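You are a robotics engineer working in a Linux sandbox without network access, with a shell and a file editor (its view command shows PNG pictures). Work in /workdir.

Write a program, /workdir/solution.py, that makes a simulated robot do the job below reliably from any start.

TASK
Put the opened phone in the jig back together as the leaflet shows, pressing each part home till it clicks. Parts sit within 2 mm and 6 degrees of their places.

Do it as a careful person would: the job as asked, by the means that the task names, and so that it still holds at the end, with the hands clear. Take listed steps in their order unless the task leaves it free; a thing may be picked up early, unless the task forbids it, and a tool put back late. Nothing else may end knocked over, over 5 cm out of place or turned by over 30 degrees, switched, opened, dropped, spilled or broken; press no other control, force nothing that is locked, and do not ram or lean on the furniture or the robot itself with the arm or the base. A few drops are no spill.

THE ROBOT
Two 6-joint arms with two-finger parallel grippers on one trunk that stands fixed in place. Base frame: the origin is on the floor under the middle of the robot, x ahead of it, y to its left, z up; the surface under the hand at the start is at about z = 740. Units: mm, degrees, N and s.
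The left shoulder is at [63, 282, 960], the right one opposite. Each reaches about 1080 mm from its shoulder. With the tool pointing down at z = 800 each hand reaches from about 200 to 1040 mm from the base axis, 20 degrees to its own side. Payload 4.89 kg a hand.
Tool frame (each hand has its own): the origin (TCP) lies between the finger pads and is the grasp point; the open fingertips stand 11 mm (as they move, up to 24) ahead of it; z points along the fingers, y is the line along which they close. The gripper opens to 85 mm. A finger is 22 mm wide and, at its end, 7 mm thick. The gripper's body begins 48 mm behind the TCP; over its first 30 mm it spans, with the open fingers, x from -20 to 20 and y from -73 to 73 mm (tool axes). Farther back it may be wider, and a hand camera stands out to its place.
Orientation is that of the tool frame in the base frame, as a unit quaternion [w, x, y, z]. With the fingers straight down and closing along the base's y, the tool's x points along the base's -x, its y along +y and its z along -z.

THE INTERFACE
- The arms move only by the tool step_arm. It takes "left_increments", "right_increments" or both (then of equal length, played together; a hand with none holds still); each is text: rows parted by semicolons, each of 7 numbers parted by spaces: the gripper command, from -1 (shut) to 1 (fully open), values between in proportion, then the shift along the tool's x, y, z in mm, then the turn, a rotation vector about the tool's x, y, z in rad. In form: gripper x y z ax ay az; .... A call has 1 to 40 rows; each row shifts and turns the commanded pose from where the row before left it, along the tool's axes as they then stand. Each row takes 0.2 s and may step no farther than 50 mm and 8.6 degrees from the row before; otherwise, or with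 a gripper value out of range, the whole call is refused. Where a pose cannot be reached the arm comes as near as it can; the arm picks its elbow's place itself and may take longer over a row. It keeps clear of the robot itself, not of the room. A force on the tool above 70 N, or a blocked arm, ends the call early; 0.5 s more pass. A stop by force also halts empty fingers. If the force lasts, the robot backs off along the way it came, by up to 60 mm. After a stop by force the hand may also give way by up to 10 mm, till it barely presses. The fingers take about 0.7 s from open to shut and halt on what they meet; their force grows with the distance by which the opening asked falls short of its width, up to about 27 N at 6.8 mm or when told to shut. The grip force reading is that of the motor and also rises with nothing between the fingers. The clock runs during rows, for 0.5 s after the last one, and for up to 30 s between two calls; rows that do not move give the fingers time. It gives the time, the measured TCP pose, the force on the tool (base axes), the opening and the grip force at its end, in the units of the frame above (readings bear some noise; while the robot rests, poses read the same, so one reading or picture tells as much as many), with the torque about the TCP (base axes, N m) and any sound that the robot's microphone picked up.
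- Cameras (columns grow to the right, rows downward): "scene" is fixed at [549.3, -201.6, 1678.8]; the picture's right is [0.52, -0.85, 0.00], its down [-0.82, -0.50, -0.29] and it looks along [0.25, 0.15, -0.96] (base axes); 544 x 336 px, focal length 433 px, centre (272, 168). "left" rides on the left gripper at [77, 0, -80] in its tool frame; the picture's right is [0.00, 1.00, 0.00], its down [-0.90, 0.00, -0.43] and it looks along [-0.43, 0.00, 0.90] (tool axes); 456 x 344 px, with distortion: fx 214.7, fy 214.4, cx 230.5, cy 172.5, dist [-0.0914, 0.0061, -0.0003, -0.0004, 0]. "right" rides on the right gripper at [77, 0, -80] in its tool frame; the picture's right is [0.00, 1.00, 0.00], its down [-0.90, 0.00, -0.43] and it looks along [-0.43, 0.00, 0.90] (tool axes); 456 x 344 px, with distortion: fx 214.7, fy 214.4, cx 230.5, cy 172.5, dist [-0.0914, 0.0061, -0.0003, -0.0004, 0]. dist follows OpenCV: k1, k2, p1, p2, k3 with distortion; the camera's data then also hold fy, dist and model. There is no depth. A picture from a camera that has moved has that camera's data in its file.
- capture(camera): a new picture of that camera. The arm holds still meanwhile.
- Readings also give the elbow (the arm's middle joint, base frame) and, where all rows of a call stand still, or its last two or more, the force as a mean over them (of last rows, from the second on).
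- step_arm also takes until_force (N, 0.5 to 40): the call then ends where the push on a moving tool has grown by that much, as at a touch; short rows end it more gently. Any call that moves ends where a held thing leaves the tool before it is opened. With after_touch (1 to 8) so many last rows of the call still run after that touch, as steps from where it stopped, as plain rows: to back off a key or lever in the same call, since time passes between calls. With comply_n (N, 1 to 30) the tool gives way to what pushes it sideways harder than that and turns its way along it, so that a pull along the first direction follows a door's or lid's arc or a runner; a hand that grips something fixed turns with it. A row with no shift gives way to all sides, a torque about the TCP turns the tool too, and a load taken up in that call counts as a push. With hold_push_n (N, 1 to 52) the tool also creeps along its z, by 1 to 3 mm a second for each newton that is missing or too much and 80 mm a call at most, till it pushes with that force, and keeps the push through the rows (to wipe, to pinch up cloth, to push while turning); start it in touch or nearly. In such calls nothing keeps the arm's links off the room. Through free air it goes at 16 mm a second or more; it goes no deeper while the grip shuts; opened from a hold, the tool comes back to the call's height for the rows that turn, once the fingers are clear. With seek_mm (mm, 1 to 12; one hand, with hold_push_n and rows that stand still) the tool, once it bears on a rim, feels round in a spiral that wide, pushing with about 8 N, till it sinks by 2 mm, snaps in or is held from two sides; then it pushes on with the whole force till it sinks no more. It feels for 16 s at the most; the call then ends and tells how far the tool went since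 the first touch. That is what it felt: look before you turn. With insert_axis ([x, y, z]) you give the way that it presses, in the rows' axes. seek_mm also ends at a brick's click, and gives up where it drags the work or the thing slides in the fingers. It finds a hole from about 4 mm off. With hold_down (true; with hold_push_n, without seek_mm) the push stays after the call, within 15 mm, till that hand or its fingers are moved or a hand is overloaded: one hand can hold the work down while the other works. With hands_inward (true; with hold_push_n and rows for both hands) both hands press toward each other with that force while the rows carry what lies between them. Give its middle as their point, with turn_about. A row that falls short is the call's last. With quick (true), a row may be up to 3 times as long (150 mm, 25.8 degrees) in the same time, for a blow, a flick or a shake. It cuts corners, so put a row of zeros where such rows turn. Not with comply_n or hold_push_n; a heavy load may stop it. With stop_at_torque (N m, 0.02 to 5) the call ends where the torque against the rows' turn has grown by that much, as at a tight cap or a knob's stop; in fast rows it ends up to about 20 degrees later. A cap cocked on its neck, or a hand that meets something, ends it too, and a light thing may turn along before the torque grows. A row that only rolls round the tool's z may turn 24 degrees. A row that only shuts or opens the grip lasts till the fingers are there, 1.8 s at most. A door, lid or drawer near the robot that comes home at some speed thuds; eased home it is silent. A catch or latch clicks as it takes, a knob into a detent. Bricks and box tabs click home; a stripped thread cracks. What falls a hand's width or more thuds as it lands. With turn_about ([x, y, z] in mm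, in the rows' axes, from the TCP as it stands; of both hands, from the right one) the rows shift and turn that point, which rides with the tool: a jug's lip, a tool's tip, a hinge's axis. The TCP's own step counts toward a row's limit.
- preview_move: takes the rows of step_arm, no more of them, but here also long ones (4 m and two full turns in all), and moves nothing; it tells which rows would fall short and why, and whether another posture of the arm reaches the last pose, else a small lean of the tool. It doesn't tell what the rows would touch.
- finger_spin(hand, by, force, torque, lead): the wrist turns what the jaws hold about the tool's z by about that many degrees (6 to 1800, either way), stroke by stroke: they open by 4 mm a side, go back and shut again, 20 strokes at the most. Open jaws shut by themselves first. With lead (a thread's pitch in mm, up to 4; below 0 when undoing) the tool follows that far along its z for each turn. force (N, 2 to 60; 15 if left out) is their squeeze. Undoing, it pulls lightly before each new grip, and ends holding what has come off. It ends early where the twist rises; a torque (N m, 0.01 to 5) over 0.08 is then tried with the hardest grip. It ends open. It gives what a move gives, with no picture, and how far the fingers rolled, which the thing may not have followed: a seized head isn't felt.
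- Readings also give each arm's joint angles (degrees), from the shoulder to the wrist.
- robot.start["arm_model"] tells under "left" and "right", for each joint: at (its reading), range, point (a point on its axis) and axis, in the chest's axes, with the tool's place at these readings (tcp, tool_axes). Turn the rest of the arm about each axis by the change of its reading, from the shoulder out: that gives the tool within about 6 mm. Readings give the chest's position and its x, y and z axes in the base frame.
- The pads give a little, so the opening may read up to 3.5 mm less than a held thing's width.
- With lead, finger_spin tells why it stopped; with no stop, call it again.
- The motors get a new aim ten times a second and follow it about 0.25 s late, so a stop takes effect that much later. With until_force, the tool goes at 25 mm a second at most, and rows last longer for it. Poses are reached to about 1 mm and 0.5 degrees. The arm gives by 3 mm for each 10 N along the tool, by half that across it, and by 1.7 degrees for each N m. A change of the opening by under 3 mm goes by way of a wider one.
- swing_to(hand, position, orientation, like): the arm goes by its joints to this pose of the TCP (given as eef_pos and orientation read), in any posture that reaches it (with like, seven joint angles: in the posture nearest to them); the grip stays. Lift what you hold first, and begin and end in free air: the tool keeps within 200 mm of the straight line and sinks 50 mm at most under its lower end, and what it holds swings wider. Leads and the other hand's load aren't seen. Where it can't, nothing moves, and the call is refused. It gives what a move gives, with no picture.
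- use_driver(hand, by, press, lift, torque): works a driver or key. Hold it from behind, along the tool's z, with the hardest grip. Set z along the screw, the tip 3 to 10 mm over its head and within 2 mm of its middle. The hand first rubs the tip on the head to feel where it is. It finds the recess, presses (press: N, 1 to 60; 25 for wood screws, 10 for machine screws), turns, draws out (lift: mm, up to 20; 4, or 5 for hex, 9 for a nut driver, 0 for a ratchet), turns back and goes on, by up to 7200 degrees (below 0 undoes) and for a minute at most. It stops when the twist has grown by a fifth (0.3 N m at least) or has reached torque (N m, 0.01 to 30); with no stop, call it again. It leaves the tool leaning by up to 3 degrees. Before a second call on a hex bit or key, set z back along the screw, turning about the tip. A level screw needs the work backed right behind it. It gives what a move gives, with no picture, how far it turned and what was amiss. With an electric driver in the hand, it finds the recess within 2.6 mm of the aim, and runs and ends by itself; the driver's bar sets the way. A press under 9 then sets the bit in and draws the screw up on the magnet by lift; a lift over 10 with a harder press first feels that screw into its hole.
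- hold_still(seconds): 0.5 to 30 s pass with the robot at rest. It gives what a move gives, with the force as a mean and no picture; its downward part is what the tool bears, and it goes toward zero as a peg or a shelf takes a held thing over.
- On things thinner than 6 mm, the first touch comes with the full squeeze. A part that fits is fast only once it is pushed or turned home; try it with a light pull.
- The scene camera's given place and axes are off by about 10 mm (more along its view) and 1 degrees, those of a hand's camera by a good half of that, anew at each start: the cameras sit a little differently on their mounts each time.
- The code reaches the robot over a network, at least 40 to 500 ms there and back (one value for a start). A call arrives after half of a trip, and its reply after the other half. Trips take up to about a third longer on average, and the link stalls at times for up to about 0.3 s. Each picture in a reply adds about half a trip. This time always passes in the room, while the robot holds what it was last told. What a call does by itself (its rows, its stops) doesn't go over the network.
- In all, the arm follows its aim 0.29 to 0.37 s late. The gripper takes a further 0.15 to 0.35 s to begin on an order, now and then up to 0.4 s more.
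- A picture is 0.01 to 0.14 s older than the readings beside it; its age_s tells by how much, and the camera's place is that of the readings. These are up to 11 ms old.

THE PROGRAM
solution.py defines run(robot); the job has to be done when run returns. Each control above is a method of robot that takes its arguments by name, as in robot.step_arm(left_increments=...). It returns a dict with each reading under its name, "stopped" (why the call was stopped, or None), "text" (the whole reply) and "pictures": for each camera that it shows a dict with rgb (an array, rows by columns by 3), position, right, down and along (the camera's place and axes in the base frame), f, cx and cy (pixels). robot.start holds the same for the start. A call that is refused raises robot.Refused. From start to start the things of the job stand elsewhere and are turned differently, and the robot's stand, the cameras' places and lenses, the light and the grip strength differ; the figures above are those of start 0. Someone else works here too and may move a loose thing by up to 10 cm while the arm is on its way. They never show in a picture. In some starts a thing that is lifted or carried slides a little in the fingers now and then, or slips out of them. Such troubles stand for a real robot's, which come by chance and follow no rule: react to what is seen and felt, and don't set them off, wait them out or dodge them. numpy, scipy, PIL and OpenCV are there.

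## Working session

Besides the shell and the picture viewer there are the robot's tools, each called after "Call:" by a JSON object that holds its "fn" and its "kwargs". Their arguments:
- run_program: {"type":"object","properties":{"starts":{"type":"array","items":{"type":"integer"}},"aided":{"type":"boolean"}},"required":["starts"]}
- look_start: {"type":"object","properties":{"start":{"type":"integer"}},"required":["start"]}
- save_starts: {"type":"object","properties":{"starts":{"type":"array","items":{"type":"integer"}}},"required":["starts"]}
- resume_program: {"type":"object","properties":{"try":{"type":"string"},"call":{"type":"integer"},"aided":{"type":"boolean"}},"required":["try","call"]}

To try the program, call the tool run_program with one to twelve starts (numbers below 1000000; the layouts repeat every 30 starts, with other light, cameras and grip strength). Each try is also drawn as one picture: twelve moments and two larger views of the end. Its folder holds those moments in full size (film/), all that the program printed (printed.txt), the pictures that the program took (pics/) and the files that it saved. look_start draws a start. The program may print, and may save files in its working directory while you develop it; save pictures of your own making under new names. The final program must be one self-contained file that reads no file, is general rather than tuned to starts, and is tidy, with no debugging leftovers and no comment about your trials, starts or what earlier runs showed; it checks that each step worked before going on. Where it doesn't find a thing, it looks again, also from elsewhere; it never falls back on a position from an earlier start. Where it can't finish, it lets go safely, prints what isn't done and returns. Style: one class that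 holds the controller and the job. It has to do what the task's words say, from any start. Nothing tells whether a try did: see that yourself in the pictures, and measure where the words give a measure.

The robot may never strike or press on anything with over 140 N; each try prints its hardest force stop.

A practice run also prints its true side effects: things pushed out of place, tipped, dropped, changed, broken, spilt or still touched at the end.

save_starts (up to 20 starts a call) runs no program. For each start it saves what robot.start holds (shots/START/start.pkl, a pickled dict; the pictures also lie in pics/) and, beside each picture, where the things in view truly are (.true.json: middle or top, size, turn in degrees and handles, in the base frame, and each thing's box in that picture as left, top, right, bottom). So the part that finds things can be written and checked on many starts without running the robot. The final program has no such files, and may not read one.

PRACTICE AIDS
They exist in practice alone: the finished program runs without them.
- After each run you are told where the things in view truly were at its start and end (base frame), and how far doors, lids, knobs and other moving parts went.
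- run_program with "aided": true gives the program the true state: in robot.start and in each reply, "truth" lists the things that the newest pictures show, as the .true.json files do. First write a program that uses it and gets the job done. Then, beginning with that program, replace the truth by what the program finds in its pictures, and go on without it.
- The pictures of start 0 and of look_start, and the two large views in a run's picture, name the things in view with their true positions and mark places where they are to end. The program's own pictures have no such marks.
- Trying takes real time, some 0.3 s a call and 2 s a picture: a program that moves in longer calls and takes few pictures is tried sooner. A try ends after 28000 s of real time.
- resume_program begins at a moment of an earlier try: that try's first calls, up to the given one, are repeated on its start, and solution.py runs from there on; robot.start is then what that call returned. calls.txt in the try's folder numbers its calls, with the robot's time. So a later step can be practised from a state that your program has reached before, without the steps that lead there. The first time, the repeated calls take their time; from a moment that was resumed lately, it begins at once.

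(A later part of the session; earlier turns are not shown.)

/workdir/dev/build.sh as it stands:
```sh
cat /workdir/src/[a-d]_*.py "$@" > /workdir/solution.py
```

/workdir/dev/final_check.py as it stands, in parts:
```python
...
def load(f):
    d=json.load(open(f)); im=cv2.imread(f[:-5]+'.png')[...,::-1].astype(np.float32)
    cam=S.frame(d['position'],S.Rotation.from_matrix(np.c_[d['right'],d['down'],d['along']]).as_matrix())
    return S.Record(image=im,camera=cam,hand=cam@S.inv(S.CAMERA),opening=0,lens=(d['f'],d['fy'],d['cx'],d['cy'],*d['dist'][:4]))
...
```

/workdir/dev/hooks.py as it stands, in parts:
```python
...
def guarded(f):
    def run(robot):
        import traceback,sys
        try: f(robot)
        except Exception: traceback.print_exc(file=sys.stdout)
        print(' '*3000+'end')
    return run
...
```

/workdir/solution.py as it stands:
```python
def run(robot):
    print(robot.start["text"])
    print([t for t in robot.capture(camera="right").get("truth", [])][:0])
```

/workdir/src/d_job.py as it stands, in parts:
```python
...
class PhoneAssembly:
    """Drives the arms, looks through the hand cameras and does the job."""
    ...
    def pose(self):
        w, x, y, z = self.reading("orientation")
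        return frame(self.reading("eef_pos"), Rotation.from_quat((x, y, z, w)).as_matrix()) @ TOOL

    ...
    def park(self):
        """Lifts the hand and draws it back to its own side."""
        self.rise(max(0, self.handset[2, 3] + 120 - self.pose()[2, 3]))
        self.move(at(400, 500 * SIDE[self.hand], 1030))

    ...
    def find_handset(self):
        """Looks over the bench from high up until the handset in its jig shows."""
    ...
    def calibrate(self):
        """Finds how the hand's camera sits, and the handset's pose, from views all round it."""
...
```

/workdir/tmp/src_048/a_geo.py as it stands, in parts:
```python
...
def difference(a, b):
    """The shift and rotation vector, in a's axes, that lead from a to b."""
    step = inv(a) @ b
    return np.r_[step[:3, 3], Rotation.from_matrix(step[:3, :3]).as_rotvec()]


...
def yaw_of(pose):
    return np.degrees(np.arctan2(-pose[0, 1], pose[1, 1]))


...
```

Call:
{"fn": "resume_program", "kwargs": {"try": "048_start125", "call": 52}}

```text
start 125: the program ran to its end; ended at 99 s after 1 calls; force stops 0; side effects: ph selfie is still touched; picture: runs/049_start125/film.png
truly, at the start (base frame, mm): green port board middle [901.0, -211.0, 755.0], turned -49.0 degrees; blue main board middle [493.0, 19.0, 754.0], turned 61.0 degrees; large shield can middle [538.0, -44.0, 753.0], turned -29.0 degrees; small shield can middle [566.0, 12.0, 753.0], turned -29.0 degrees; large camera middle [573.0, 156.0, 755.0], turned -29.0 degrees; sim card middle [964.0, -159.0, 753.0], turned -49.0 degrees; grey camera cover middle [536.0, 101.0, 752.0], turned -29.0 degrees; black loudspeaker middle [861.0, -165.0, 753.0], turned -49.0 degrees; orange-tipped battery middle [818.0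, -242.0, 756.0], turned 131.0 degrees; teal back cover middle [858.0, 39.0, 758.0], turned -43.0 degrees; blue parts rest middle [544.0, 58.0, 746.0], turned -29.0 degrees; open handset middle [742.0, -50.0, 754.0], turned -45.0 degrees
truly, at the end (base frame, mm): earpiece middle [597.0, 72.0, 755.0], turned -29.0 degrees; green port board middle [901.0, -211.0, 755.0], turned -49.0 degrees; blue main board middle [493.0, 19.0, 754.0], turned 61.0 degrees; large shield can middle [538.0, -44.0, 753.0], turned -29.0 degrees; small shield can middle [566.0, 12.0, 753.0], turned -29.0 degrees; large camera middle [573.0, 156.0, 755.0], turned -29.0 degrees; sim card middle [964.0, -159.0, 753.0], turned -49.0 degrees; grey camera cover middle [536.0, 101.0, 752.0], turned -29.0 degrees; black loudspeaker middle [861.0, -165.0, 753.0], turned -49.0 degrees; orange-tipped battery middle [818.0, -242.0, 756.0], turned 131.0 degrees; teal back cover middle [858.0, 39.0, 758.0], turned -43.0 degrees; blue parts rest middle [544.0, 58.0, 746.0], turned -29.0 degrees; open handset middle [742.0, -50.0, 754.0], turned -45.0 degrees; blue parts rest middle [858.0, 39.0, 749.0], turned -43.0 degrees; phone leaflet middle [945.0, 188.0, 873.0], turned -43.0 degrees; blue parts rest middle [882.0, -187.0, 746.0], turned -49.0 degrees
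time_s: 98.9
left_eef_pos: [399.6, 500.7, 1029.4]
left_orientation: [0.0, 0.0, 1.0, 0.0]
left_ft_force: [0.1, 0.2, -0.1]
left_mean force: [0.09, 0.03, 0.04]
left_moment: [-0.01, 0.0, -0.03]
left_opening: 85.1
left_grasp_force: 0.0
left_joint angles: [-36.0, -22.2, 0.0, 124.3, 102.1, 90.0, -36.0]
left_elbow: [-65.4, 321.0, 1355.7]
right_eef_pos: [618.1, 117.1, 780.9]
right_orientation: [-0.001, -0.509, 0.861, 0.0]
right_ft_force: [-0.4, -0.9, 4.4]
right_mean force: [-0.47, -0.2, 2.52]
right_moment: [0.03, 0.0, -0.03]
right_opening: 0.0
right_grasp_force: 0.0
right_joint angles: [33.9, 50.9, 0.0, 70.7, 121.4, 90.0, -27.3]
right_elbow: [330.8, -227.5, 1229.2]
right joints allow a turn about the tool's z of: [200.0, -140.0]
chest position: [-0.2, 0.0, 960.0]
chest axes: [[1.0, 0.0, 0.0001], [0.0, 1.0, 0.0], [-0.0001, 0.0, 1.0]]
[]
```

Call:
{"fn": "resume_program", "kwargs": {"try": "048_start125", "call": 53}}

```text
start 125: the program ran to its end; ended at 100 s after 1 calls; force stops 0; side effects: none; picture: runs/050_start125/film.png
truly, at the start (base frame, mm): green port board middle [901.0, -211.0, 755.0], turned -49.0 degrees; blue main board middle [493.0, 19.0, 754.0], turned 61.0 degrees; large shield can middle [538.0, -44.0, 753.0], turned -29.0 degrees; small shield can middle [566.0, 12.0, 753.0], turned -29.0 degrees; large camera middle [573.0, 156.0, 755.0], turned -29.0 degrees; sim card middle [964.0, -159.0, 753.0], turned -49.0 degrees; grey camera cover middle [536.0, 101.0, 752.0], turned -29.0 degrees; black loudspeaker middle [861.0, -165.0, 753.0], turned -49.0 degrees; orange-tipped battery middle [818.0, -242.0, 756.0], turned 131.0 degrees; teal back cover middle [858.0, 39.0, 758.0], turned -43.0 degrees; blue parts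 rest middle [544.0, 58.0, 746.0], turned -29.0 degrees; open handset middle [742.0, -50.0, 754.0], turned -45.0 degrees
truly, at the end (base frame, mm): earpiece middle [597.0, 72.0, 755.0], turned -29.0 degrees; small camera middle [620.0, 121.0, 755.0], turned -29.0 degrees; green port board middle [901.0, -211.0, 755.0], turned -49.0 degrees; blue main board middle [493.0, 19.0, 754.0], turned 61.0 degrees; large shield can middle [538.0, -44.0, 753.0], turned -29.0 degrees; small shield can middle [566.0, 12.0, 753.0], turned -29.0 degrees; large camera middle [573.0, 156.0, 755.0], turned -29.0 degrees; sim card middle [964.0, -159.0, 753.0], turned -49.0 degrees; grey camera cover middle [536.0, 101.0, 752.0], turned -29.0 degrees; black loudspeaker middle [861.0, -165.0, 753.0], turned -49.0 degrees; orange-tipped battery middle [818.0, -242.0, 756.0], turned 131.0 degrees; teal back cover middle [858.0, 39.0, 758.0], turned -43.0 degrees; blue parts rest middle [544.0, 58.0, 746.0], turned -29.0 degrees; open handset middle [742.0, -50.0, 754.0], turned -45.0 degrees; blue parts rest middle [858.0, 39.0, 749.0], turned -43.0 degrees; phone leaflet middle [945.0, 188.0, 873.0], turned -43.0 degrees
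time_s: 100.1
left_eef_pos: [399.7, 500.7, 1029.3]
left_orientation: [0.0, 0.0, 1.0, 0.0]
left_ft_force: [0.2, 0.2, -0.1]
left_moment: [0.02, 0.02, 0.01]
left_opening: 85.1
left_grasp_force: 0.0
left_joint angles: [-36.0, -22.2, 0.0, 124.3, 102.1, 90.0, -36.0]
left_elbow: [-66.2, 318.1, 1353.4]
right_eef_pos: [617.3, 116.6, 781.8]
right_orientation: [-0.002, -0.509, 0.861, 0.0]
right_ft_force: [0.2, -0.6, -0.1]
right_moment: [0.02, 0.01, 0.01]
right_opening: 3.7
right_grasp_force: 0.1
right_joint angles: [33.9, 50.7, 0.0, 70.9, 121.3, 90.0, -27.3]
right_elbow: [327.8, -228.6, 1227.3]
right joints allow a turn about the tool's z of: [200.0, -140.0]
chest position: [0.0, 0.0, 960.0]
chest axes: [[1.0, 0.0, -0.0001], [0.0, 1.0, 0.0], [0.0001, 0.0, 1.0]]
stopped in row 3 (right hand): the held thing left the tool; the commanded pose is now the measured one
[]
```

```bash
cd /workdir; cat dev/t30.py; sh dev/build.sh dev/hooks.py; tail -3 solution.py
```

```text
"""replays the first pictures of clean runs: survey margins, and the measure scores"""
import sys,glob,json,os,pickle
exec(''.join(open(f).read() for f in sorted(glob.glob('/workdir/src/[a-d]_*.py'))))
cv2.setNumThreads(1)
np.set_printoptions(suppress=True,precision=2,linewidth=200)
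_match=match; HITS={}
def match(view,drawing,*a,**k):
    r=_match(view,drawing,*a,**k)
    for p in PARTS:
        if p.drawing is drawing: HITS.setdefault(p.name,[]).extend(r)
    return r
class R:
    def __init__(s,d):
        s.fs=sorted([f for f in glob.glob(d+'/pics/*right.json') if '/000_' not in f],key=lambda f:int(os.path.basename(f).split('_')[0])); s.i=0
        s.start={'right_opening':85,'chest position':[0,0,960]}
    def capture(s,camera):
        f=s.fs[s.i]; s.i+=1; j=json.load(open(f)); j['rgb']=cv2.imread(f[:-5]+'.png')[...,::-1]; s.last=j
        return {'text':'','pictures':{'right':j}}
class A(PhoneAssembly):
    def look(s,*a,**k): return s.picture()
    def pose(s):
        d=s.robot.last; return frame(d['position'],Rotation.from_matrix(np.c_[d['right'],d['down'],d['along']]).as_matrix())@inv(CAMERA)
def one(d):
    a=A(R(d)); a.find_handset(); a.calibrate(); HITS.clear(); a.survey(PARTS,AROUND)
    pickle.dump((a.handset,a.mounts,dict(HITS)),open('/workdir/tmp/sv_'+os.path.basename(d)+'.pkl','wb'))
    return d
if __name__=='__main__':
    from multiprocessing import Pool
    ds=sorted(sum((glob.glob(f'/workdir/runs/{r}_*') for r in sys.argv[1:]),[]))
    with Pool(2) as p:
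        for d in p.imap(one,ds): print(os.path.basename(d),end=' ',flush=True)
        print(' '*3000+'end')
    return run
run=guarded(lambda robot:Logged(robot).run())
```

```bash
cd /workdir; echo "ATTEMPTS=4" > dev/x17.py; sh dev/build.sh dev/hooks.py dev/x17.py; (python3 dev/t30.py 048 > tmp/t30.txt 2>&1 &)
```

```text
(no output)
```

Call:
{"fn": "run_program", "kwargs": {"starts": [123,125], "aided": true}}

```text
start 123: the program ran to its end; ended at 1098 s after 680 calls; force stops 0; side effects: none; picture: runs/051_start123/film.png
truly, at the start (base frame, mm): earpiece middle [640.0, 119.0, 755.0], turned -38.0 degrees; small camera middle [669.0, 164.0, 755.0], turned -38.0 degrees; green port board middle [907.0, -208.0, 755.0], turned -32.0 degrees; blue main board middle [528.0, 83.0, 754.0], turned 52.0 degrees; large shield can middle [563.0, 14.0, 753.0], turned -38.0 degrees; small shield can middle [599.0, 64.0, 753.0], turned -38.0 degrees; large camera middle [629.0, 206.0, 755.0], turned -38.0 degrees; sim card middle [952.0, -140.0, 753.0], turned -32.0 degrees; grey camera cover middle [583.0, 158.0, 752.0], turned -38.0 degrees; black loudspeaker middle [856.0, -176.0, 753.0], turned -32.0 degrees; orange-tipped battery middle [837.0, -263.0, 756.0], turned 148.0 degrees; teal back cover middle [789.0, 63.0, 758.0], turned -38.0 degrees; open handset middle [742.0, -50.0, 754.0], turned -45.0 degrees; blue parts rest middle [882.0, -191.0, 746.0], turned -32.0 degrees; blue parts rest middle [585.0, 114.0, 746.0], turned -38.0 degrees; charger board middle [967.0, -313.0, 757.0], turned -45.0 degrees
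truly, at the end (base frame, mm): green port board middle [777.0, -96.0, 755.0], turned -45.0 degrees; blue main board middle [738.0, -46.0, 754.0], turned -45.0 degrees; large shield can middle [737.0, -22.0, 755.0], turned -45.0 degrees; small shield can middle [698.0, -30.0, 755.0], turned -41.0 degrees; large camera middle [710.0, -18.0, 756.0], turned 45.0 degrees; sim card middle [716.0, -44.0, 755.0], turned -45.0 degrees; grey camera cover middle [705.0, -13.0, 757.0], turned -45.0 degrees; black loudspeaker middle [783.0, -90.0, 757.0], turned -45.0 degrees; orange-tipped battery middle [751.0, -69.0, 756.0], turned -45.0 degrees; teal back cover middle [742.0, -49.0, 758.0], turned -45.0 degrees
                                                                                                                                                                                                                                                                                                                                                                                                                                                                                                                                                                                                                                                                                                                                                                                                                                                                                                                                                                                                                                                                                                                                                                                                                                                                                                                                                                                                                                                                                                                                                                                                                                                                                                                                                   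                                                                                                                                                                                                                                                                                                                                                                                                                                                                                                                                                                                                                                                                                                                                                                                                                                             end

start 125: the program ran to its end; ended at 235 s after 117 calls; force stops 0; side effects: none; picture: runs/051_start125/film.png
truly, at the start (base frame, mm): green port board middle [901.0, -211.0, 755.0], turned -49.0 degrees; blue main board middle [493.0, 19.0, 754.0], turned 61.0 degrees; large shield can middle [538.0, -44.0, 753.0], turned -29.0 degrees; small shield can middle [566.0, 12.0, 753.0], turned -29.0 degrees; large camera middle [573.0, 156.0, 755.0], turned -29.0 degrees; sim card middle [964.0, -159.0, 753.0], turned -49.0 degrees; grey camera cover middle [536.0, 101.0, 752.0], turned -29.0 degrees; black loudspeaker middle [861.0, -165.0, 753.0], turned -49.0 degrees; orange-tipped battery middle [818.0, -242.0, 756.0], turned 131.0 degrees; teal back cover middle [858.0, 39.0, 758.0], turned -43.0 degrees; blue parts rest middle [544.0, 58.0, 746.0], turned -29.0 degrees; open handset middle [742.0, -50.0, 754.0], turned -45.0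 degrees
truly, at the end (base frame, mm): green port board middle [901.0, -211.0, 755.0], turned -49.0 degrees; blue main board middle [493.0, 19.0, 754.0], turned 61.0 degrees; large shield can middle [538.0, -44.0, 753.0], turned -29.0 degrees; small shield can middle [566.0, 11.0, 753.0], turned -29.0 degrees; large camera middle [573.0, 156.0, 755.0], turned -29.0 degrees; sim card middle [964.0, -159.0, 753.0], turned -49.0 degrees; grey camera cover middle [536.0, 101.0, 752.0], turned -29.0 degrees; black loudspeaker middle [861.0, -165.0, 753.0], turned -49.0 degrees; orange-tipped battery middle [818.0, -242.0, 756.0], turned 131.0 degrees; teal back cover middle [858.0, 39.0, 758.0], turned -43.0 degrees
                                                                                                                                                                                                                                                                                                                                                                                                                                                                                                                                                                                                                                                                                                                                                                                                                                                                                                                                                                                                                                                                                                                                                                                                                                                                                                                                                                                                                                                                                                                                                                                                                                                                                                                                         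                                                                                                                                                                                                                                                                                                                                                                                                                                                                                                                                                                                                                                                                                                                                                                                                                                                       end
```

```bash
cd /workdir; cut -c1-220 runs/051_start125/printed.txt | grep -v '^ *$'| head -40; echo; grep -n "HEARD\|==" runs/051_start123/printed.txt | cut -c1-100 | tr '\n' ';'; echo; sed -n '/== camera cover/,/== loud/p' runs/051_start123/printed.txt | cut -c1-200; grep -h "^calibrated right" runs/0[2-4]*/printed.txt | sed 's/.*sd/sd/' | awk '{print}' | sort -u | shuf -n 40 --random-source=solution.py
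```

```text
calibrated right [-1.41  9.21  4.77] [0.23 0.66 0.15] sd 0.22 8 [ 0.84 -0.4   2.27 -1.59] handset [-0.08  0.18  2.03 -0.05] t 38.2
  survey 13 5 t 68.2
== small camera t 68.2 v 14
  measured m0.64 q0.85 tilt 7 g0 [-207.61   33.78    3.85   15.6 ] true [-0.   -0.63  0.71] tilt 0 z [0. 4.]
  gripped right 8 yaw 61 lean 0 [-0.05 -0.4   1.63] op 4.3 0.1 true [-0.42 -0.98 90.07] tilt 6 z [0. 5.]
  MISSED at [-205.98   29.51   31.77  105.98] 4.3 0.1
      true [-207.4    33.61   16.05] tilt 0 z [0. 4.]
  examined m1.51 L0.45 tilt 2 [-207.54   34.29    3.36  -74.46] true [ 0.69  0.07 90.51] tilt 0 z [0. 4.]
  gripped right 8.0 yaw -30 lean 20 [-0.56  0.89  0.82] op 4.3 0.1 true [ 1.58 -0.6  18.9 ] tilt 2 z [0. 4.]
  MISSED at [-208.46   35.66   33.87   15.15] 4.3 0.0
      true [-205.98   35.03   34.05] tilt 0 z [0. 4.]
  examined m1.55 L0.56 tilt 5 [-205.89   35.58    3.11 -145.83] true [   0.52    0.61 -179.94] tilt 0 z [0. 4.]
  stirring 20 [-206.55   36.44   28.37  135.02] f [0.1, 0.5, 0.8] 
  stirred drag [-192.68   22.6    21.77  135.02] f [0.3, 0.1, 0.9] 
  examined m1.57 L0.35 tilt 9 [-206.1    35.51    3.37   37.28] true [-0.16  0.08  0.89] tilt 0 z [0. 4.]
  gripped right 8.0 yaw 82 lean 20 [-0.98 -0.7   0.63] op 3.6 0.1 true [ -3.16   3.69 139.81] tilt 90 z [-8.  0.]
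  MISSED at [-205.49   33.69   33.77  127.24] 3.6 0.1
      true [-204.57   40.69   87.05] tilt 90 z [-8.  0.]
Not done: the small camera did not click home. Still to be fitted: small camera, earpiece, port board, coin motor, main board, small can, large can, large camera, sim card, camera cover, loudspeaker, battery, back cover.

3:== small camera t 69.3 v 14;12:   HEARD ['snap'] t 179.2;16:== earpiece t 185.2 v 25;22:   HEARD ['snap'] t 249.1;26:== port board t 255.1 v 35;32:   HEARD ['snap'] t 327.0;36:== coin motor t 331.1 v 45;42:   HEARD ['snap'] t 408.6;46:== main board t 412.6 v 55;52:   HEARD ['snap'] t 490.9;56:== small can t 495.0 v 65;62:   HEARD ['snap'] t 564.6;66:== large can t 568.7 v 75;72:   HEARD ['snap'] t 636.7;76:== large camera t 642.7 v 85;82:   HEARD ['snap'] t 719.9;86:== sim card t 725.1 v 95;92:   HEARD ['snap'] t 792.5;96:== camera cover t 798.5 v 105;102:   HEARD ['snap'] t 867.5;106:== loudspeaker t 872.4 v 115;112:   HEARD ['snap'] t 935.8;116:== battery t 939.9 v 125;123:   HEARD ['snap'] t 1019.6;127:== back cover t 1022.5 v 135;133:   HEARD ['snap'] t 1089.2;
== camera cover t 798.5 v 105
  measured m0.58 q0.90 tilt 1 g0 [-259.3    34.08    0.43    7.2 ] true [-0.51  0.04 -0.15] tilt 0 z [-3.  1.]
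  gripped right 30 yaw 52 lean 0 [-0.37 -0.07 -0.13] op 29.6 17.1 true [-0.43  0.28 -0.46] tilt 0 z [-3.  1.]
  over [-0.87 -0.21  8.34 -0.18] low 9.4 op 29.6/16.8 true [-0.52  0.6   0.23] tilt 0 z [10. 14.]
  releasing [-0.38 -0.28  3.24 -0.14] low 4.3 op 29.6/16.9 f [-0.4, -1.1, -0.2]
  inspected m0.38 q0.95 [-0.04 -0.23  0.11] true [0.02 0.4  0.04] tilt 0 z [3. 7.]
   HEARD ['snap'] t 867.5
  pressed [-0.12 -0.59] low 5.7 op 0.1/33.3 f [-0.4, -0.2, -0.3]
  inspected m0.40 q0.99 [ 0.47 -0.21  0.23] true [0.02 0.4  0.04] tilt 0 z [2. 6.]
  done camera cover True
== loudspeaker t 872.4 v 115
sd 0.16 8 [0.87 0.55 0.21] handset [-0.09  0.12  0.15 -0.1 ] t 35.8
sd 0.19 8 [-0.5  -0.64  0.2 ] handset [-0.19 -0.02  0.2  -0.11] t 35.3
sd 0.16 8 [ 0.9  -0.7   0.16] handset [-0.53  0.01  0.06 -0.1 ] t 35.8
sd 0.17 8 [-0.09  0.96  0.19] handset [-0.18 -0.31  0.13  0.1 ] t 45.5
sd 0.22 8 [ 0.8  -0.35  0.22 -0.05] handset [-0.58 -0.19  0.34 -0.04] t 38.3
sd 0.15 8 [ 0.83 -0.85  0.21] handset [-0.57 -0.12  0.01 -0.04] t 39.7
sd 0.16 8 [ 0.96 -0.22  0.23] handset [-0.07 -0.21  0.41 -0.04] t 33.2
sd 0.16 8 [0.96 0.37 0.17] handset [-0.13 -0.1   0.11 -0.18] t 41.1
sd 0.19 8 [-0.66 -0.87  0.02  0.16] handset [-0.31  0.17  0.08 -0.13] t 33.6
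sd 0.18 8 [0.86 0.68 0.18] handset [-0.5   0.16  0.12 -0.03] t 35.2
sd 0.17 8 [-1.12 -0.48  0.25] handset [-0.15 -0.24  0.49 -0.03] t 38.9
sd 0.18 8 [0.95 0.35 0.24] handset [-0.11 -0.2   0.27 -0.07] t 36.0
sd 0.19 7 [0.05 0.95 0.13] handset [-0.07 -0.23  0.08  0.05] t 37.1
sd 0.18 8 [ 1.32 -0.23  0.19] handset [-0.16 -0.06  0.08 -0.04] t 33.6
sd 0.16 8 [0.8  0.59 0.21] handset [-0.04  0.02  0.14 -0.13] t 41.4
sd 0.18 8 [-0.86  0.68 -0.18  0.36] handset [-0.03  0.17  0.06  0.02] t 35.5
sd 0.20 8 [0.88 0.45 0.19] handset [-0.38  0.06  0.01 -0.18] t 40.5
sd 0.18 8 [-0.63 -1.56  2.83] handset [-0.33 -0.75  2.87  0.05] t 35.5
sd 0.16 8 [ 1.   -0.61  0.26] handset [ 0.04 -0.33  0.26 -0.  ] t 31.8
sd 0.38 8 [-0.64  1.02  0.19  0.07] handset [ 0.09 -0.08  0.42 -0.11] t 531.9
sd 0.19 8 [ 0.89  0.87 -0.06  0.32] handset [-0.26 -0.41  0.2  -0.04] t 36.8
sd 0.18 8 [ 1.49 -0.18  0.22] handset [-0.17 -0.02  0.32 -0.04] t 39.4
sd 0.17 8 [0.86 0.16 0.3 ] handset [-0.34 -0.04  0.27  0.02] t 35.8
sd 0.18 8 [ 0.58 -1.18  0.08  0.14] handset [-0.16  0.02  0.24 -0.14] t 38.2
sd 0.19 8 [-0.74  1.14 -0.08  0.21] handset [-0.48 -0.09  0.02 -0.1 ] t 36.0
sd 0.16 6 [-0.35  1.01  0.19] handset [-0.03  0.25  0.22 -0.07] t 34.4
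sd 0.18 8 [0.76 0.57 0.22] handset [-0.06  0.02  0.22 -0.08] t 39.9
sd 0.13 8 [ 1.22 -0.26  0.3 ] handset [-0.14 -0.15  0.14  0.02] t 34.0
sd 0.18 8 [ 0.82  0.13  0.34 -0.18] handset [-0.38 -0.06  0.16 -0.05] t 40.6
sd 0.16 8 [-1.02  0.46  0.19] handset [-0.13 -0.48  0.26 -0.18] t 36.7
sd 0.19 8 [ 0.85  0.5   0.43 -0.12] handset [-0.02  0.09  0.44  0.  ] t 36.6
sd 0.18 8 [-0.44  0.98  0.13] handset [-0.43 -0.43  0.1  -0.07] t 37.1
sd 0.17 8 [ 0.87 -0.52  0.14  0.07] handset [-0.28  0.03  0.19 -0.08] t 34.5
sd 0.15 8 [-0.49 -1.06  0.09  0.1 ] handset [-0.16 -0.24  0.03 -0.09] t 36.6
sd 0.16 8 [ 1.04 -0.58  0.25] handset [ 0.08 -0.2   0.24 -0.08] t 35.7
sd 0.13 8 [-0.11  1.14  0.19] handset [-0.26 -0.42  0.19  0.02] t 43.8
sd 0.19 8 [-1.26  0.05  0.32] handset [-0.15  0.    0.32  0.07] t 40.2
sd 0.13 8 [0.99 0.2  0.29 0.06] handset [-0.35  0.06  0.2   0.04] t 37.6
sd 0.15 8 [ 0.79 -0.22  0.21] handset [-0.38  0.06  0.37 -0.08] t 33.2
sd 0.18 8 [-0.97  0.65  0.14] handset [-0.09  0.04  0.23 -0.01] t 38.0
```

```bash
cd /workdir; grep -H "^calibrated" runs/0[1-5]*/printed.txt | python3 -c "
import sys,re
for l in sys.stdin:
    m=re.search(r'sd \S+ \d+ \[([^\]]*)\] handset \[([^\]]*)\]',l)
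    if not m: continue
    o=[float(x) for x in m[1].split()]; h=[float(x) for x in m[2].split()]
    if abs(o[2]-0.2)>0.5 or abs(h[2]-0.2)>0.45 or len(o)>3 and abs(o[3])>0.6: print(l.strip()[:200])
"
cat > dev/x18.py <<'EOF'

class X(Logged):
    data=[]
    def picture(self):
        v=PhoneAssembly.picture(self); self.data.append((self.hand,self.pose(),v.camera,v.lens)); return v
    def run(self):
        self.hand='left'; self.park(); self.hand='right'; self.find_handset(); self.calibrate()
        pickle.dump(self.data,open('cal.pkl','wb'))
run=guarded(lambda robot:X(robot).run())
def run(robot):
    X(robot).run()
EOF
sh dev/build.sh dev/hooks.py dev/x18.py; cat runs/048_start125/pics/000_right.json; cat runs/048_start124/pics/000_right.json
```

```text
runs/022_start6/printed.txt:calibrated left [-2.85 -2.19  6.42] [-0.22  0.05  0.69] sd 0.23 8 [-0.52  0.34  0.72] handset [-0.38  0.06  0.01 -0.21] t 862.5
runs/023_start16/printed.txt:calibrated left [-0.56  5.98 -6.07] [ 0.29 -0.42  0.  ] sd 0.28 8 [-0.56  0.33  0.63] handset [-0.11  0.44 -0.3  -0.11] t 811.1
runs/023_start24/printed.txt:calibrated right [ -3.08  -2.22 -14.7 ] [ 0.14 -0.32 -0.25] sd 0.18 8 [ 0.53 -0.98  0.85] handset [-0.22 -0.32  1.    0.01] t 36.7
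runs/023_start25/printed.txt:calibrated left [ 1.83  1.54 -3.66] [-0.01 -0.36  0.33] sd 0.21 8 [ 0.15 -0.5   0.77] handset [-0.3  -0.15  0.07 -0.19] t 887.7
runs/030_start5/printed.txt:calibrated left [-5.57  3.36 -1.64] [ 0.67 -0.48  0.34] sd 0.19 8 [0.35 0.2  0.74] handset [-0.14  0.07 -0.02 -0.1 ] t 1366.7
runs/033_start24/printed.txt:calibrated right [ -2.93  -2.5  -14.58] [ 0.04 -0.34 -0.19] sd 0.17 8 [ 0.64 -1.    0.85] handset [-0.27 -0.24  0.98 -0.05] t 40.6
runs/034_start47/printed.txt:calibrated left [ -1.7    0.06 -17.71] [0.55 0.49 0.36] sd 0.20 8 [-0.48  0.92  4.02] handset [-1.24 -0.1   3.58 -0.18] t 600.4
runs/034_start49/printed.txt:calibrated right [  0.94   1.63 -16.89] [ 0.17 -0.55  0.95] sd 0.18 8 [-0.63 -1.56  2.83] handset [-0.33 -0.75  2.87  0.05] t 35.5
runs/035_start24/printed.txt:calibrated right [ -2.92  -2.17 -14.5 ] [ 0.18 -0.34 -0.21] sd 0.18 8 [ 0.58 -0.98  0.89] handset [-0.32 -0.26  0.93 -0.06] t 39.3
runs/035_start47/printed.txt:calibrated left [ -1.69  -0.62 -17.99] [0.32 0.41 0.49] sd 0.20 8 [-0.33  0.81  4.13] handset [-0.99 -0.11  3.77 -0.31] t 70.9
runs/035_start49/printed.txt:calibrated right [  1.25   1.7  -16.69] [ 0.24 -0.66  1.02] sd 0.19 8 [-0.63 -1.59  2.88] handset [-0.29 -0.83  2.67 -0.08] t 35.4
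runs/036_start47/printed.txt:calibrated left [ -1.27  -0.45 -17.69] [0.38 0.39 0.2 ] sd 0.18 8 [0.14 0.31 0.43 4.24] handset [-0.26 -0.11 -0.22 -0.02] t 597.6
runs/036_start49/printed.txt:calibrated right [  1.19   2.01 -16.88] [ 0.3  -0.63  0.95] sd 0.18 8 [-0.18 -1.02 -0.04  3.35] handset [-0.37 -0.08 -0.01  0.01] t 35.2
runs/036_start55/printed.txt:calibrated left [-1.94  1.63 -0.23] [-0.61  0.74  0.58] sd 0.42 8 [-0.38 -0.32  0.76 -0.07] handset [-0.14 -0.53  0.22 -0.25] t 1003.1
runs/037_start5/printed.txt:calibrated left [-5.86  3.49 -2.02] [ 0.68 -0.38  0.29] sd 0.18 8 [0.48 0.25 0.22 0.4 ] handset [-0.2   0.12 -0.32 -0.01] t 109.6
runs/051_start125/printed.txt:calibrated right [-1.41  9.21  4.77] [0.23 0.66 0.15] sd 0.22 8 [ 0.84 -0.4   2.27 -1.59] handset [-0.08  0.18  2.03 -0.05] t 38.2
{"position": [448.8, -187.5, 1159.6], "right": [-0.0005, 1.0, -0.0018], "down": [0.9028, 0.0012, 0.4301], "along": [0.4301, -0.0014, -0.9028], "f": 214.7, "cx": 230.5, "cy": 172.5, "fy": 214.4, "dist": [-0.0914, 0.0061, -0.0003, -0.0004, 0], "model": "radial", "age_s": 0.039}{"position": [510.4, -173.1, 1135.4], "right": [0.0003, 1.0, -0.0018], "down": [0.9028, 0.0005, 0.43], "along": [0.43, -0.0017, -0.9028], "f": 214.7, "cx": 230.5, "cy": 172.5, "fy": 214.4, "dist": [-0.0914, 0.0061, -0.0003, -0.0004, 0], "model": "radial", "age_s": 0.087}
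```

Call:
{"fn": "run_program", "kwargs": {"starts": [125,49,24,124], "aided": true}}

```text
start 125: the program ran to its end; ended at 38 s after 20 calls; force stops 0; side effects: none; picture: runs/052_start125/film.png
truly, at the start (base frame, mm): green port board middle [901.0, -211.0, 755.0], turned -49.0 degrees; blue main board middle [493.0, 19.0, 754.0], turned 61.0 degrees; large shield can middle [538.0, -44.0, 753.0], turned -29.0 degrees; small shield can middle [566.0, 12.0, 753.0], turned -29.0 degrees; large camera middle [573.0, 156.0, 755.0], turned -29.0 degrees; sim card middle [964.0, -159.0, 753.0], turned -49.0 degrees; grey camera cover middle [536.0, 101.0, 752.0], turned -29.0 degrees; black loudspeaker middle [861.0, -165.0, 753.0], turned -49.0 degrees; orange-tipped battery middle [818.0, -242.0, 756.0], turned 131.0 degrees; teal back cover middle [858.0, 39.0, 758.0], turned -43.0 degrees; blue parts rest middle [544.0, 58.0, 746.0], turned -29.0 degrees; open handset middle [742.0, -50.0, 754.0], turned -45.0 degrees
truly, at the end (base frame, mm): coin motor middle [924.0, -112.0, 755.0], turned -49.0 degrees; green port board middle [901.0, -211.0, 755.0], turned -49.0 degrees; blue main board middle [493.0, 19.0, 754.0], turned 61.0 degrees; large shield can middle [538.0, -44.0, 753.0], turned -29.0 degrees; small shield can middle [566.0, 12.0, 753.0], turned -29.0 degrees; large camera middle [573.0, 156.0, 755.0], turned -29.0 degrees; sim card middle [964.0, -159.0, 753.0], turned -49.0 degrees; grey camera cover middle [536.0, 101.0, 752.0], turned -29.0 degrees; black loudspeaker middle [861.0, -165.0, 753.0], turned -49.0 degrees; orange-tipped battery middle [818.0, -242.0, 756.0], turned 131.0 degrees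; teal back cover middle [858.0, 39.0, 758.0], turned -43.0 degrees; open handset middle [742.0, -50.0, 754.0], turned -45.0 degrees; blue parts rest middle [858.0, 39.0, 749.0], turned -43.0 degrees; blue parts rest middle [882.0, -187.0, 746.0], turned -49.0 degrees; phone leaflet middle [945.0, 188.0, 873.0], turned -43.0 degrees; charger board middle [967.0, -313.0, 757.0], turned -45.0 degrees
calibrated right [-1.52  9.44  4.69] [0.24 0.68 0.11] sd 0.19 8 [ 0.84 -0.49  2.41 -1.62] handset [0.01 0.28 2.36 0.04] t 37.2

start 49: the program ran to its end; ended at 36 s after 20 calls; force stops 0; side effects: none; picture: runs/052_start49/film.png
truly, at the start (base frame, mm): earpiece middle [660.0, 75.0, 755.0], turned -37.0 degrees; green port board middle [927.0, -178.0, 755.0], turned -29.0 degrees; blue main board middle [549.0, 38.0, 754.0], turned 53.0 degrees; large shield can middle [585.0, -31.0, 753.0], turned -37.0 degrees; small shield can middle [621.0, 20.0, 753.0], turned -37.0 degrees; large camera middle [648.0, 162.0, 755.0], turned -37.0 degrees; sim card middle [969.0, -107.0, 753.0], turned -29.0 degrees; grey camera cover middle [603.0, 113.0, 752.0], turned -37.0 degrees; black loudspeaker middle [875.0, -148.0, 753.0], turned -29.0 degrees; orange-tipped battery middle [860.0, -235.0, 756.0], turned 151.0 degrees; teal back cover middle [835.0, 34.0, 758.0], turned -47.0 degrees; open handset middle [742.0, -50.0, 754.0], turned -45.0 degrees; blue parts rest middle [605.0, 69.0, 746.0], turned -37.0 degrees; blue parts rest middle [902.0, -161.0, 746.0], turned -29.0 degrees; charger board middle [967.0, -313.0, 757.0], turned -45.0 degrees
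truly, at the end (base frame, mm): earpiece middle [660.0, 75.0, 755.0], turned -37.0 degrees; small camera middle [689.0, 121.0, 755.0], turned -37.0 degrees; green port board middle [927.0, -178.0, 755.0], turned -29.0 degrees; blue main board middle [549.0, 38.0, 754.0], turned 53.0 degrees; large shield can middle [585.0, -31.0, 753.0], turned -37.0 degrees; small shield can middle [621.0, 20.0, 753.0], turned -37.0 degrees; sim card middle [969.0, -107.0, 753.0], turned -29.0 degrees; grey camera cover middle [603.0, 113.0, 752.0], turned -37.0 degrees; black loudspeaker middle [875.0, -148.0, 753.0], turned -29.0 degrees; orange-tipped battery middle [860.0, -235.0, 756.0], turned 151.0 degrees; teal back cover middle [835.0, 34.0, 758.0], turned -47.0 degrees; open handset middle [742.0, -50.0, 754.0], turned -45.0 degrees; blue parts rest middle [835.0, 34.0, 749.0], turned -47.0 degrees; blue parts rest middle [902.0, -161.0, 746.0], turned -29.0 degrees; phone leaflet middle [947.0, 177.0, 873.0], turned -46.0 degrees; blue parts rest middle [605.0, 69.0, 746.0], turned -37.0 degrees
calibrated right [  1.32   1.64 -16.83] [ 0.17 -0.68  1.05] sd 0.13 8 [-0.13 -1.06  0.25  3.17] handset [-0.34 -0.08  0.19 -0.09] t 35.5

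start 24: the program ran to its end; ended at 40 s after 20 calls; force stops 0; side effects: none; picture: runs/052_start24/film.png
truly, at the start (base frame, mm): earpiece middle [632.0, 105.0, 755.0], turned -56.0 degrees; small camera middle [675.0, 138.0, 755.0], turned -56.0 degrees; green port board middle [917.0, -212.0, 755.0], turned -39.0 degrees; blue main board middle [515.0, 107.0, 754.0], turned 34.0 degrees; large shield can middle [526.0, 30.0, 753.0], turned -56.0 degrees; small shield can middle [577.0, 66.0, 753.0], turned -56.0 degrees; large camera middle [650.0, 191.0, 755.0], turned -56.0 degrees; sim card middle [970.0, -150.0, 753.0], turned -39.0 degrees; grey camera cover middle [591.0, 159.0, 752.0], turned -56.0 degrees; black loudspeaker middle [870.0, -174.0, 753.0], turned -39.0 degrees; orange-tipped battery middle [842.0, -258.0, 756.0], turned 141.0 degrees; teal back cover middle [816.0, 51.0, 758.0], turned -52.0 degrees; open handset middle [742.0, -50.0, 754.0], turned -45.0 degrees; blue parts rest middle [578.0, 117.0, 746.0], turned -56.0 degrees; blue parts rest middle [895.0, -192.0, 746.0], turned -39.0 degrees; phone leaflet middle [914.0, 235.0, 873.0], turned -42.0 degrees
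truly, at the end (base frame, mm): small camera middle [675.0, 138.0, 755.0], turned -56.0 degrees; coin motor middle [922.0, -111.0, 755.0], turned -39.0 degrees; green port board middle [917.0, -212.0, 755.0], turned -39.0 degrees; blue main board middle [515.0, 107.0, 754.0], turned 34.0 degrees; large shield can middle [526.0, 30.0, 753.0], turned -56.0 degrees; small shield can middle [577.0, 66.0, 753.0], turned -56.0 degrees; large camera middle [650.0, 191.0, 755.0], turned -56.0 degrees; sim card middle [970.0, -150.0, 753.0], turned -39.0 degrees; grey camera cover middle [591.0, 159.0, 752.0], turned -56.0 degrees; black loudspeaker middle [870.0, -174.0, 753.0], turned -39.0 degrees; orange-tipped battery middle [842.0, -258.0, 756.0], turned 141.0 degrees; teal back cover middle [816.0, 51.0, 758.0], turned -52.0 degrees; open handset middle [742.0, -50.0, 754.0], turned -45.0 degrees; blue parts rest middle [816.0, 51.0, 749.0], turned -52.0 degrees; blue parts rest middle [895.0, -192.0, 746.0], turned -39.0 degrees; phone leaflet middle [914.0, 235.0, 873.0], turned -42.0 degrees
calibrated right [ -2.96  -2.29 -14.46] [ 0.17 -0.38 -0.17] sd 0.16 8 [ 0.63 -0.84 -0.13  1.11] handset [-0.25 -0.18 -0.22 -0.09] t 39.7

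start 124: the program ran to its end; ended at 34 s after 20 calls; force stops 0; side effects: none; picture: runs/052_start124/film.png
truly, at the start (base frame, mm): green port board middle [942.0, -193.0, 755.0], turned -53.0 degrees; blue main board middle [533.0, 119.0, 754.0], turned 30.0 degrees; large shield can middle [540.0, 42.0, 753.0], turned -60.0 degrees; small shield can middle [592.0, 75.0, 753.0], turned -60.0 degrees; large camera middle [672.0, 196.0, 755.0], turned -60.0 degrees; sim card middle [1009.0, -145.0, 753.0], turned -53.0 degrees; grey camera cover middle [612.0, 168.0, 752.0], turned -60.0 degrees; black loudspeaker middle [906.0, -145.0, 753.0], turned -53.0 degrees; orange-tipped battery middle [857.0, -218.0, 756.0], turned 127.0 degrees; teal back cover middle [830.0, 51.0, 758.0], turned -41.0 degrees; blue parts rest middle [597.0, 126.0, 746.0], turned -60.0 degrees; open handset middle [742.0, -50.0, 754.0], turned -45.0 degrees
truly, at the end (base frame, mm): small camera middle [694.0, 142.0, 755.0], turned -60.0 degrees; green port board middle [942.0, -193.0, 755.0], turned -53.0 degrees; blue main board middle [533.0, 119.0, 754.0], turned 30.0 degrees; large shield can middle [540.0, 42.0, 753.0], turned -60.0 degrees; small shield can middle [592.0, 75.0, 753.0], turned -60.0 degrees; sim card middle [1009.0, -145.0, 753.0], turned -53.0 degrees; grey camera cover middle [612.0, 168.0, 752.0], turned -60.0 degrees; black loudspeaker middle [906.0, -145.0, 753.0], turned -53.0 degrees; orange-tipped battery middle [857.0, -218.0, 756.0], turned 127.0 degrees; teal back cover middle [830.0, 51.0, 758.0], turned -41.0 degrees; open handset middle [742.0, -50.0, 754.0], turned -45.0 degrees; blue parts rest middle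 [830.0, 51.0, 749.0], turned -41.0 degrees; blue parts rest middle [925.0, -167.0, 746.0], turned -53.0 degrees; phone leaflet middle [1034.0, 99.0, 873.0], turned -48.0 degrees; charger board middle [967.0, -313.0, 757.0], turned -45.0 degrees; red contact strip middle [1045.0, -270.0, 753.0], turned 45.0 degrees
calibrated right [-4.42  3.39 11.15] [0.34 0.32 0.48] sd 0.17 8 [-0.54  0.67  0.19  0.03] handset [-0.01 -0.33  0.17  0.  ] t 33.5
```

```bash
cd /workdir; cat > dev/t40.py <<'EOF'
import sys,glob,json,os,pickle
exec(''.join(open(f).read() for f in sorted(glob.glob('/workdir/src/[a-d]_*.py'))))
np.set_printoptions(suppress=True,precision=2,linewidth=200)
for d in sorted(glob.glob(f'runs/{sys.argv[1]}_*')):
    data=pickle.load(open(d+'/cal.pkl','rb'))[1:]
    print(d)
    off=np.array([(p@CAMERA-c)[:3,3] for h,p,c,l in data])
    if '125' in d or '49' in d:
        for h,p,c,l in data: print('  ',(p@CAMERA-c)[:3,3], np.degrees(difference(p@CAMERA,c)[3:]), 'yaw %.0f'%yaw_of(p), p[:3,2])
    for name,M in (('along',lambda p,c:-c[:3,2]),('full',lambda p,c:-c[:3,:3]),('hand',lambda p,c:-p[:3,:3])):
        A=np.vstack([np.c_[np.eye(3),M(p,c)] for h,p,c,l in data])
        x=np.linalg.lstsq(A,off.ravel(),rcond=None)[0]
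        print('  ',name,x,'res',(A@x-off.ravel()).std().round(3),'sd',np.sqrt(np.diag(inv(A.T@A)))*0.12)
EOF
python3 dev/t40.py 052; grep -n "mounts\|\.hand\b" src/*.py | grep -v "self.hand" 
```

```text
runs/052_start124
   along [-0.54  0.67  0.19  0.03] res 0.168 sd [0.04 0.04 0.09 0.09]
   full [-0.57  0.7   0.21  0.09  0.02  0.01] res 0.162 sd [0.05 0.05 0.12 0.05 0.07 0.11]
   hand [-0.57  0.7   0.21  0.02  0.09 -0.  ] res 0.162 sd [0.05 0.05 0.12 0.05 0.05 0.12]
runs/052_start125
   [2.   0.51 0.71] [ 0.09 -0.11 -0.06] yaw 45 [0.2  0.19 0.96]
   [ 1.61 -2.08  0.11] [-0.03 -0.02 -0.06] yaw -45 [ 0.29 -0.28  0.91]
   [ 1.11 -1.44  1.52] [ 0.07 -0.09 -0.05] yaw -45 [-0.29  0.29  0.91]
   [ 1.29 -0.3   1.42] [ 0.15 -0.   -0.16] yaw 45 [-0.28 -0.28  0.92]
   [-0.19 -0.04  1.98] [0.02 0.06 0.01] yaw 135 [ 0.29 -0.29  0.91]
   [-0.83  0.63  0.78] [0.06 0.08 0.  ] yaw 135 [-0.29  0.28  0.91]
   [1.96 0.34 0.99] [ 0.03 -0.09 -0.06] yaw 45 [0.1  0.1  0.99]
   [1.55 0.18 0.7 ] [ 0.15 -0.01 -0.13] yaw 45 [0.1  0.1  0.99]
   along [ 0.84 -0.49  2.41 -1.62] res 0.698 sd [0.04 0.04 0.09 0.09]
   full [ 0.48 -0.77 -0.02  0.13 -1.87  0.37] res 0.166 sd [0.05 0.05 0.12 0.05 0.07 0.11]
   hand [ 0.48 -0.77 -0.02 -1.53  0.13 -1.14] res 0.165 sd [0.05 0.05 0.12 0.05 0.05 0.12]
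runs/052_start24
   along [ 0.63 -0.84 -0.13  1.11] res 0.15 sd [0.04 0.04 0.09 0.09]
   full [ 0.57 -0.78 -0.12  0.17  0.01  1.1 ] res 0.125 sd [0.05 0.05 0.13 0.05 0.07 0.12]
   hand [ 0.57 -0.78 -0.12  0.49  0.17 -0.99] res 0.125 sd [0.05 0.05 0.13 0.05 0.05 0.13]
runs/052_start49
   [-0.58 -1.45  3.55] [ 0.03  0.04 -0.03] yaw 45 [0.2  0.19 0.96]
   [-0.22 -1.07  3.41] [ 0.09 -0.04  0.01] yaw -45 [ 0.29 -0.29  0.91]
   [-1.76  0.82  2.35] [ 0.    0.09 -0.06] yaw -45 [-0.29  0.29  0.91]
   [-1.84 -2.97  2.18] [0.04 0.08 0.02] yaw 45 [-0.29 -0.29  0.91]
   [ 1.27 -2.82  2.25] [ 0.04  0.08 -0.05] yaw 135 [ 0.29 -0.29  0.91]
   [ 0.21 -1.2   3.47] [ 0.06  0.01 -0.14] yaw 135 [-0.29  0.29  0.91]
   [-0.9  -1.56  3.3 ] [ 0.06  0.12 -0.05] yaw 45 [0.1  0.09 0.99]
   [-0.66 -1.65  3.12] [ 0.08  0.04 -0.02] yaw 45 [0.09 0.1  0.99]
   along [-0.13 -1.06  0.25  3.17] res 0.134 sd [0.04 0.04 0.09 0.09]
   full [-0.1  -1.07  0.33 -0.05  0.06  3.11] res 0.13 sd [0.05 0.05 0.12 0.05 0.07 0.11]
   hand [-0.1  -1.07  0.32  1.39 -0.05 -2.78] res 0.129 sd [0.05 0.05 0.12 0.05 0.05 0.12]
src/c_vis.py:35:    eye = carry(inv(view.hand), view.camera[:3, 3])
src/c_vis.py:36:    ray = carry(inv(view.hand), points) - eye
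src/d_job.py:93:        self.mounts = {}
src/d_job.py:211:        if hand not in self.mounts:
src/d_job.py:377:            self.travel(view.hand, pause=2)
src/d_job.py:568:        self.change_to(way.hand)
```

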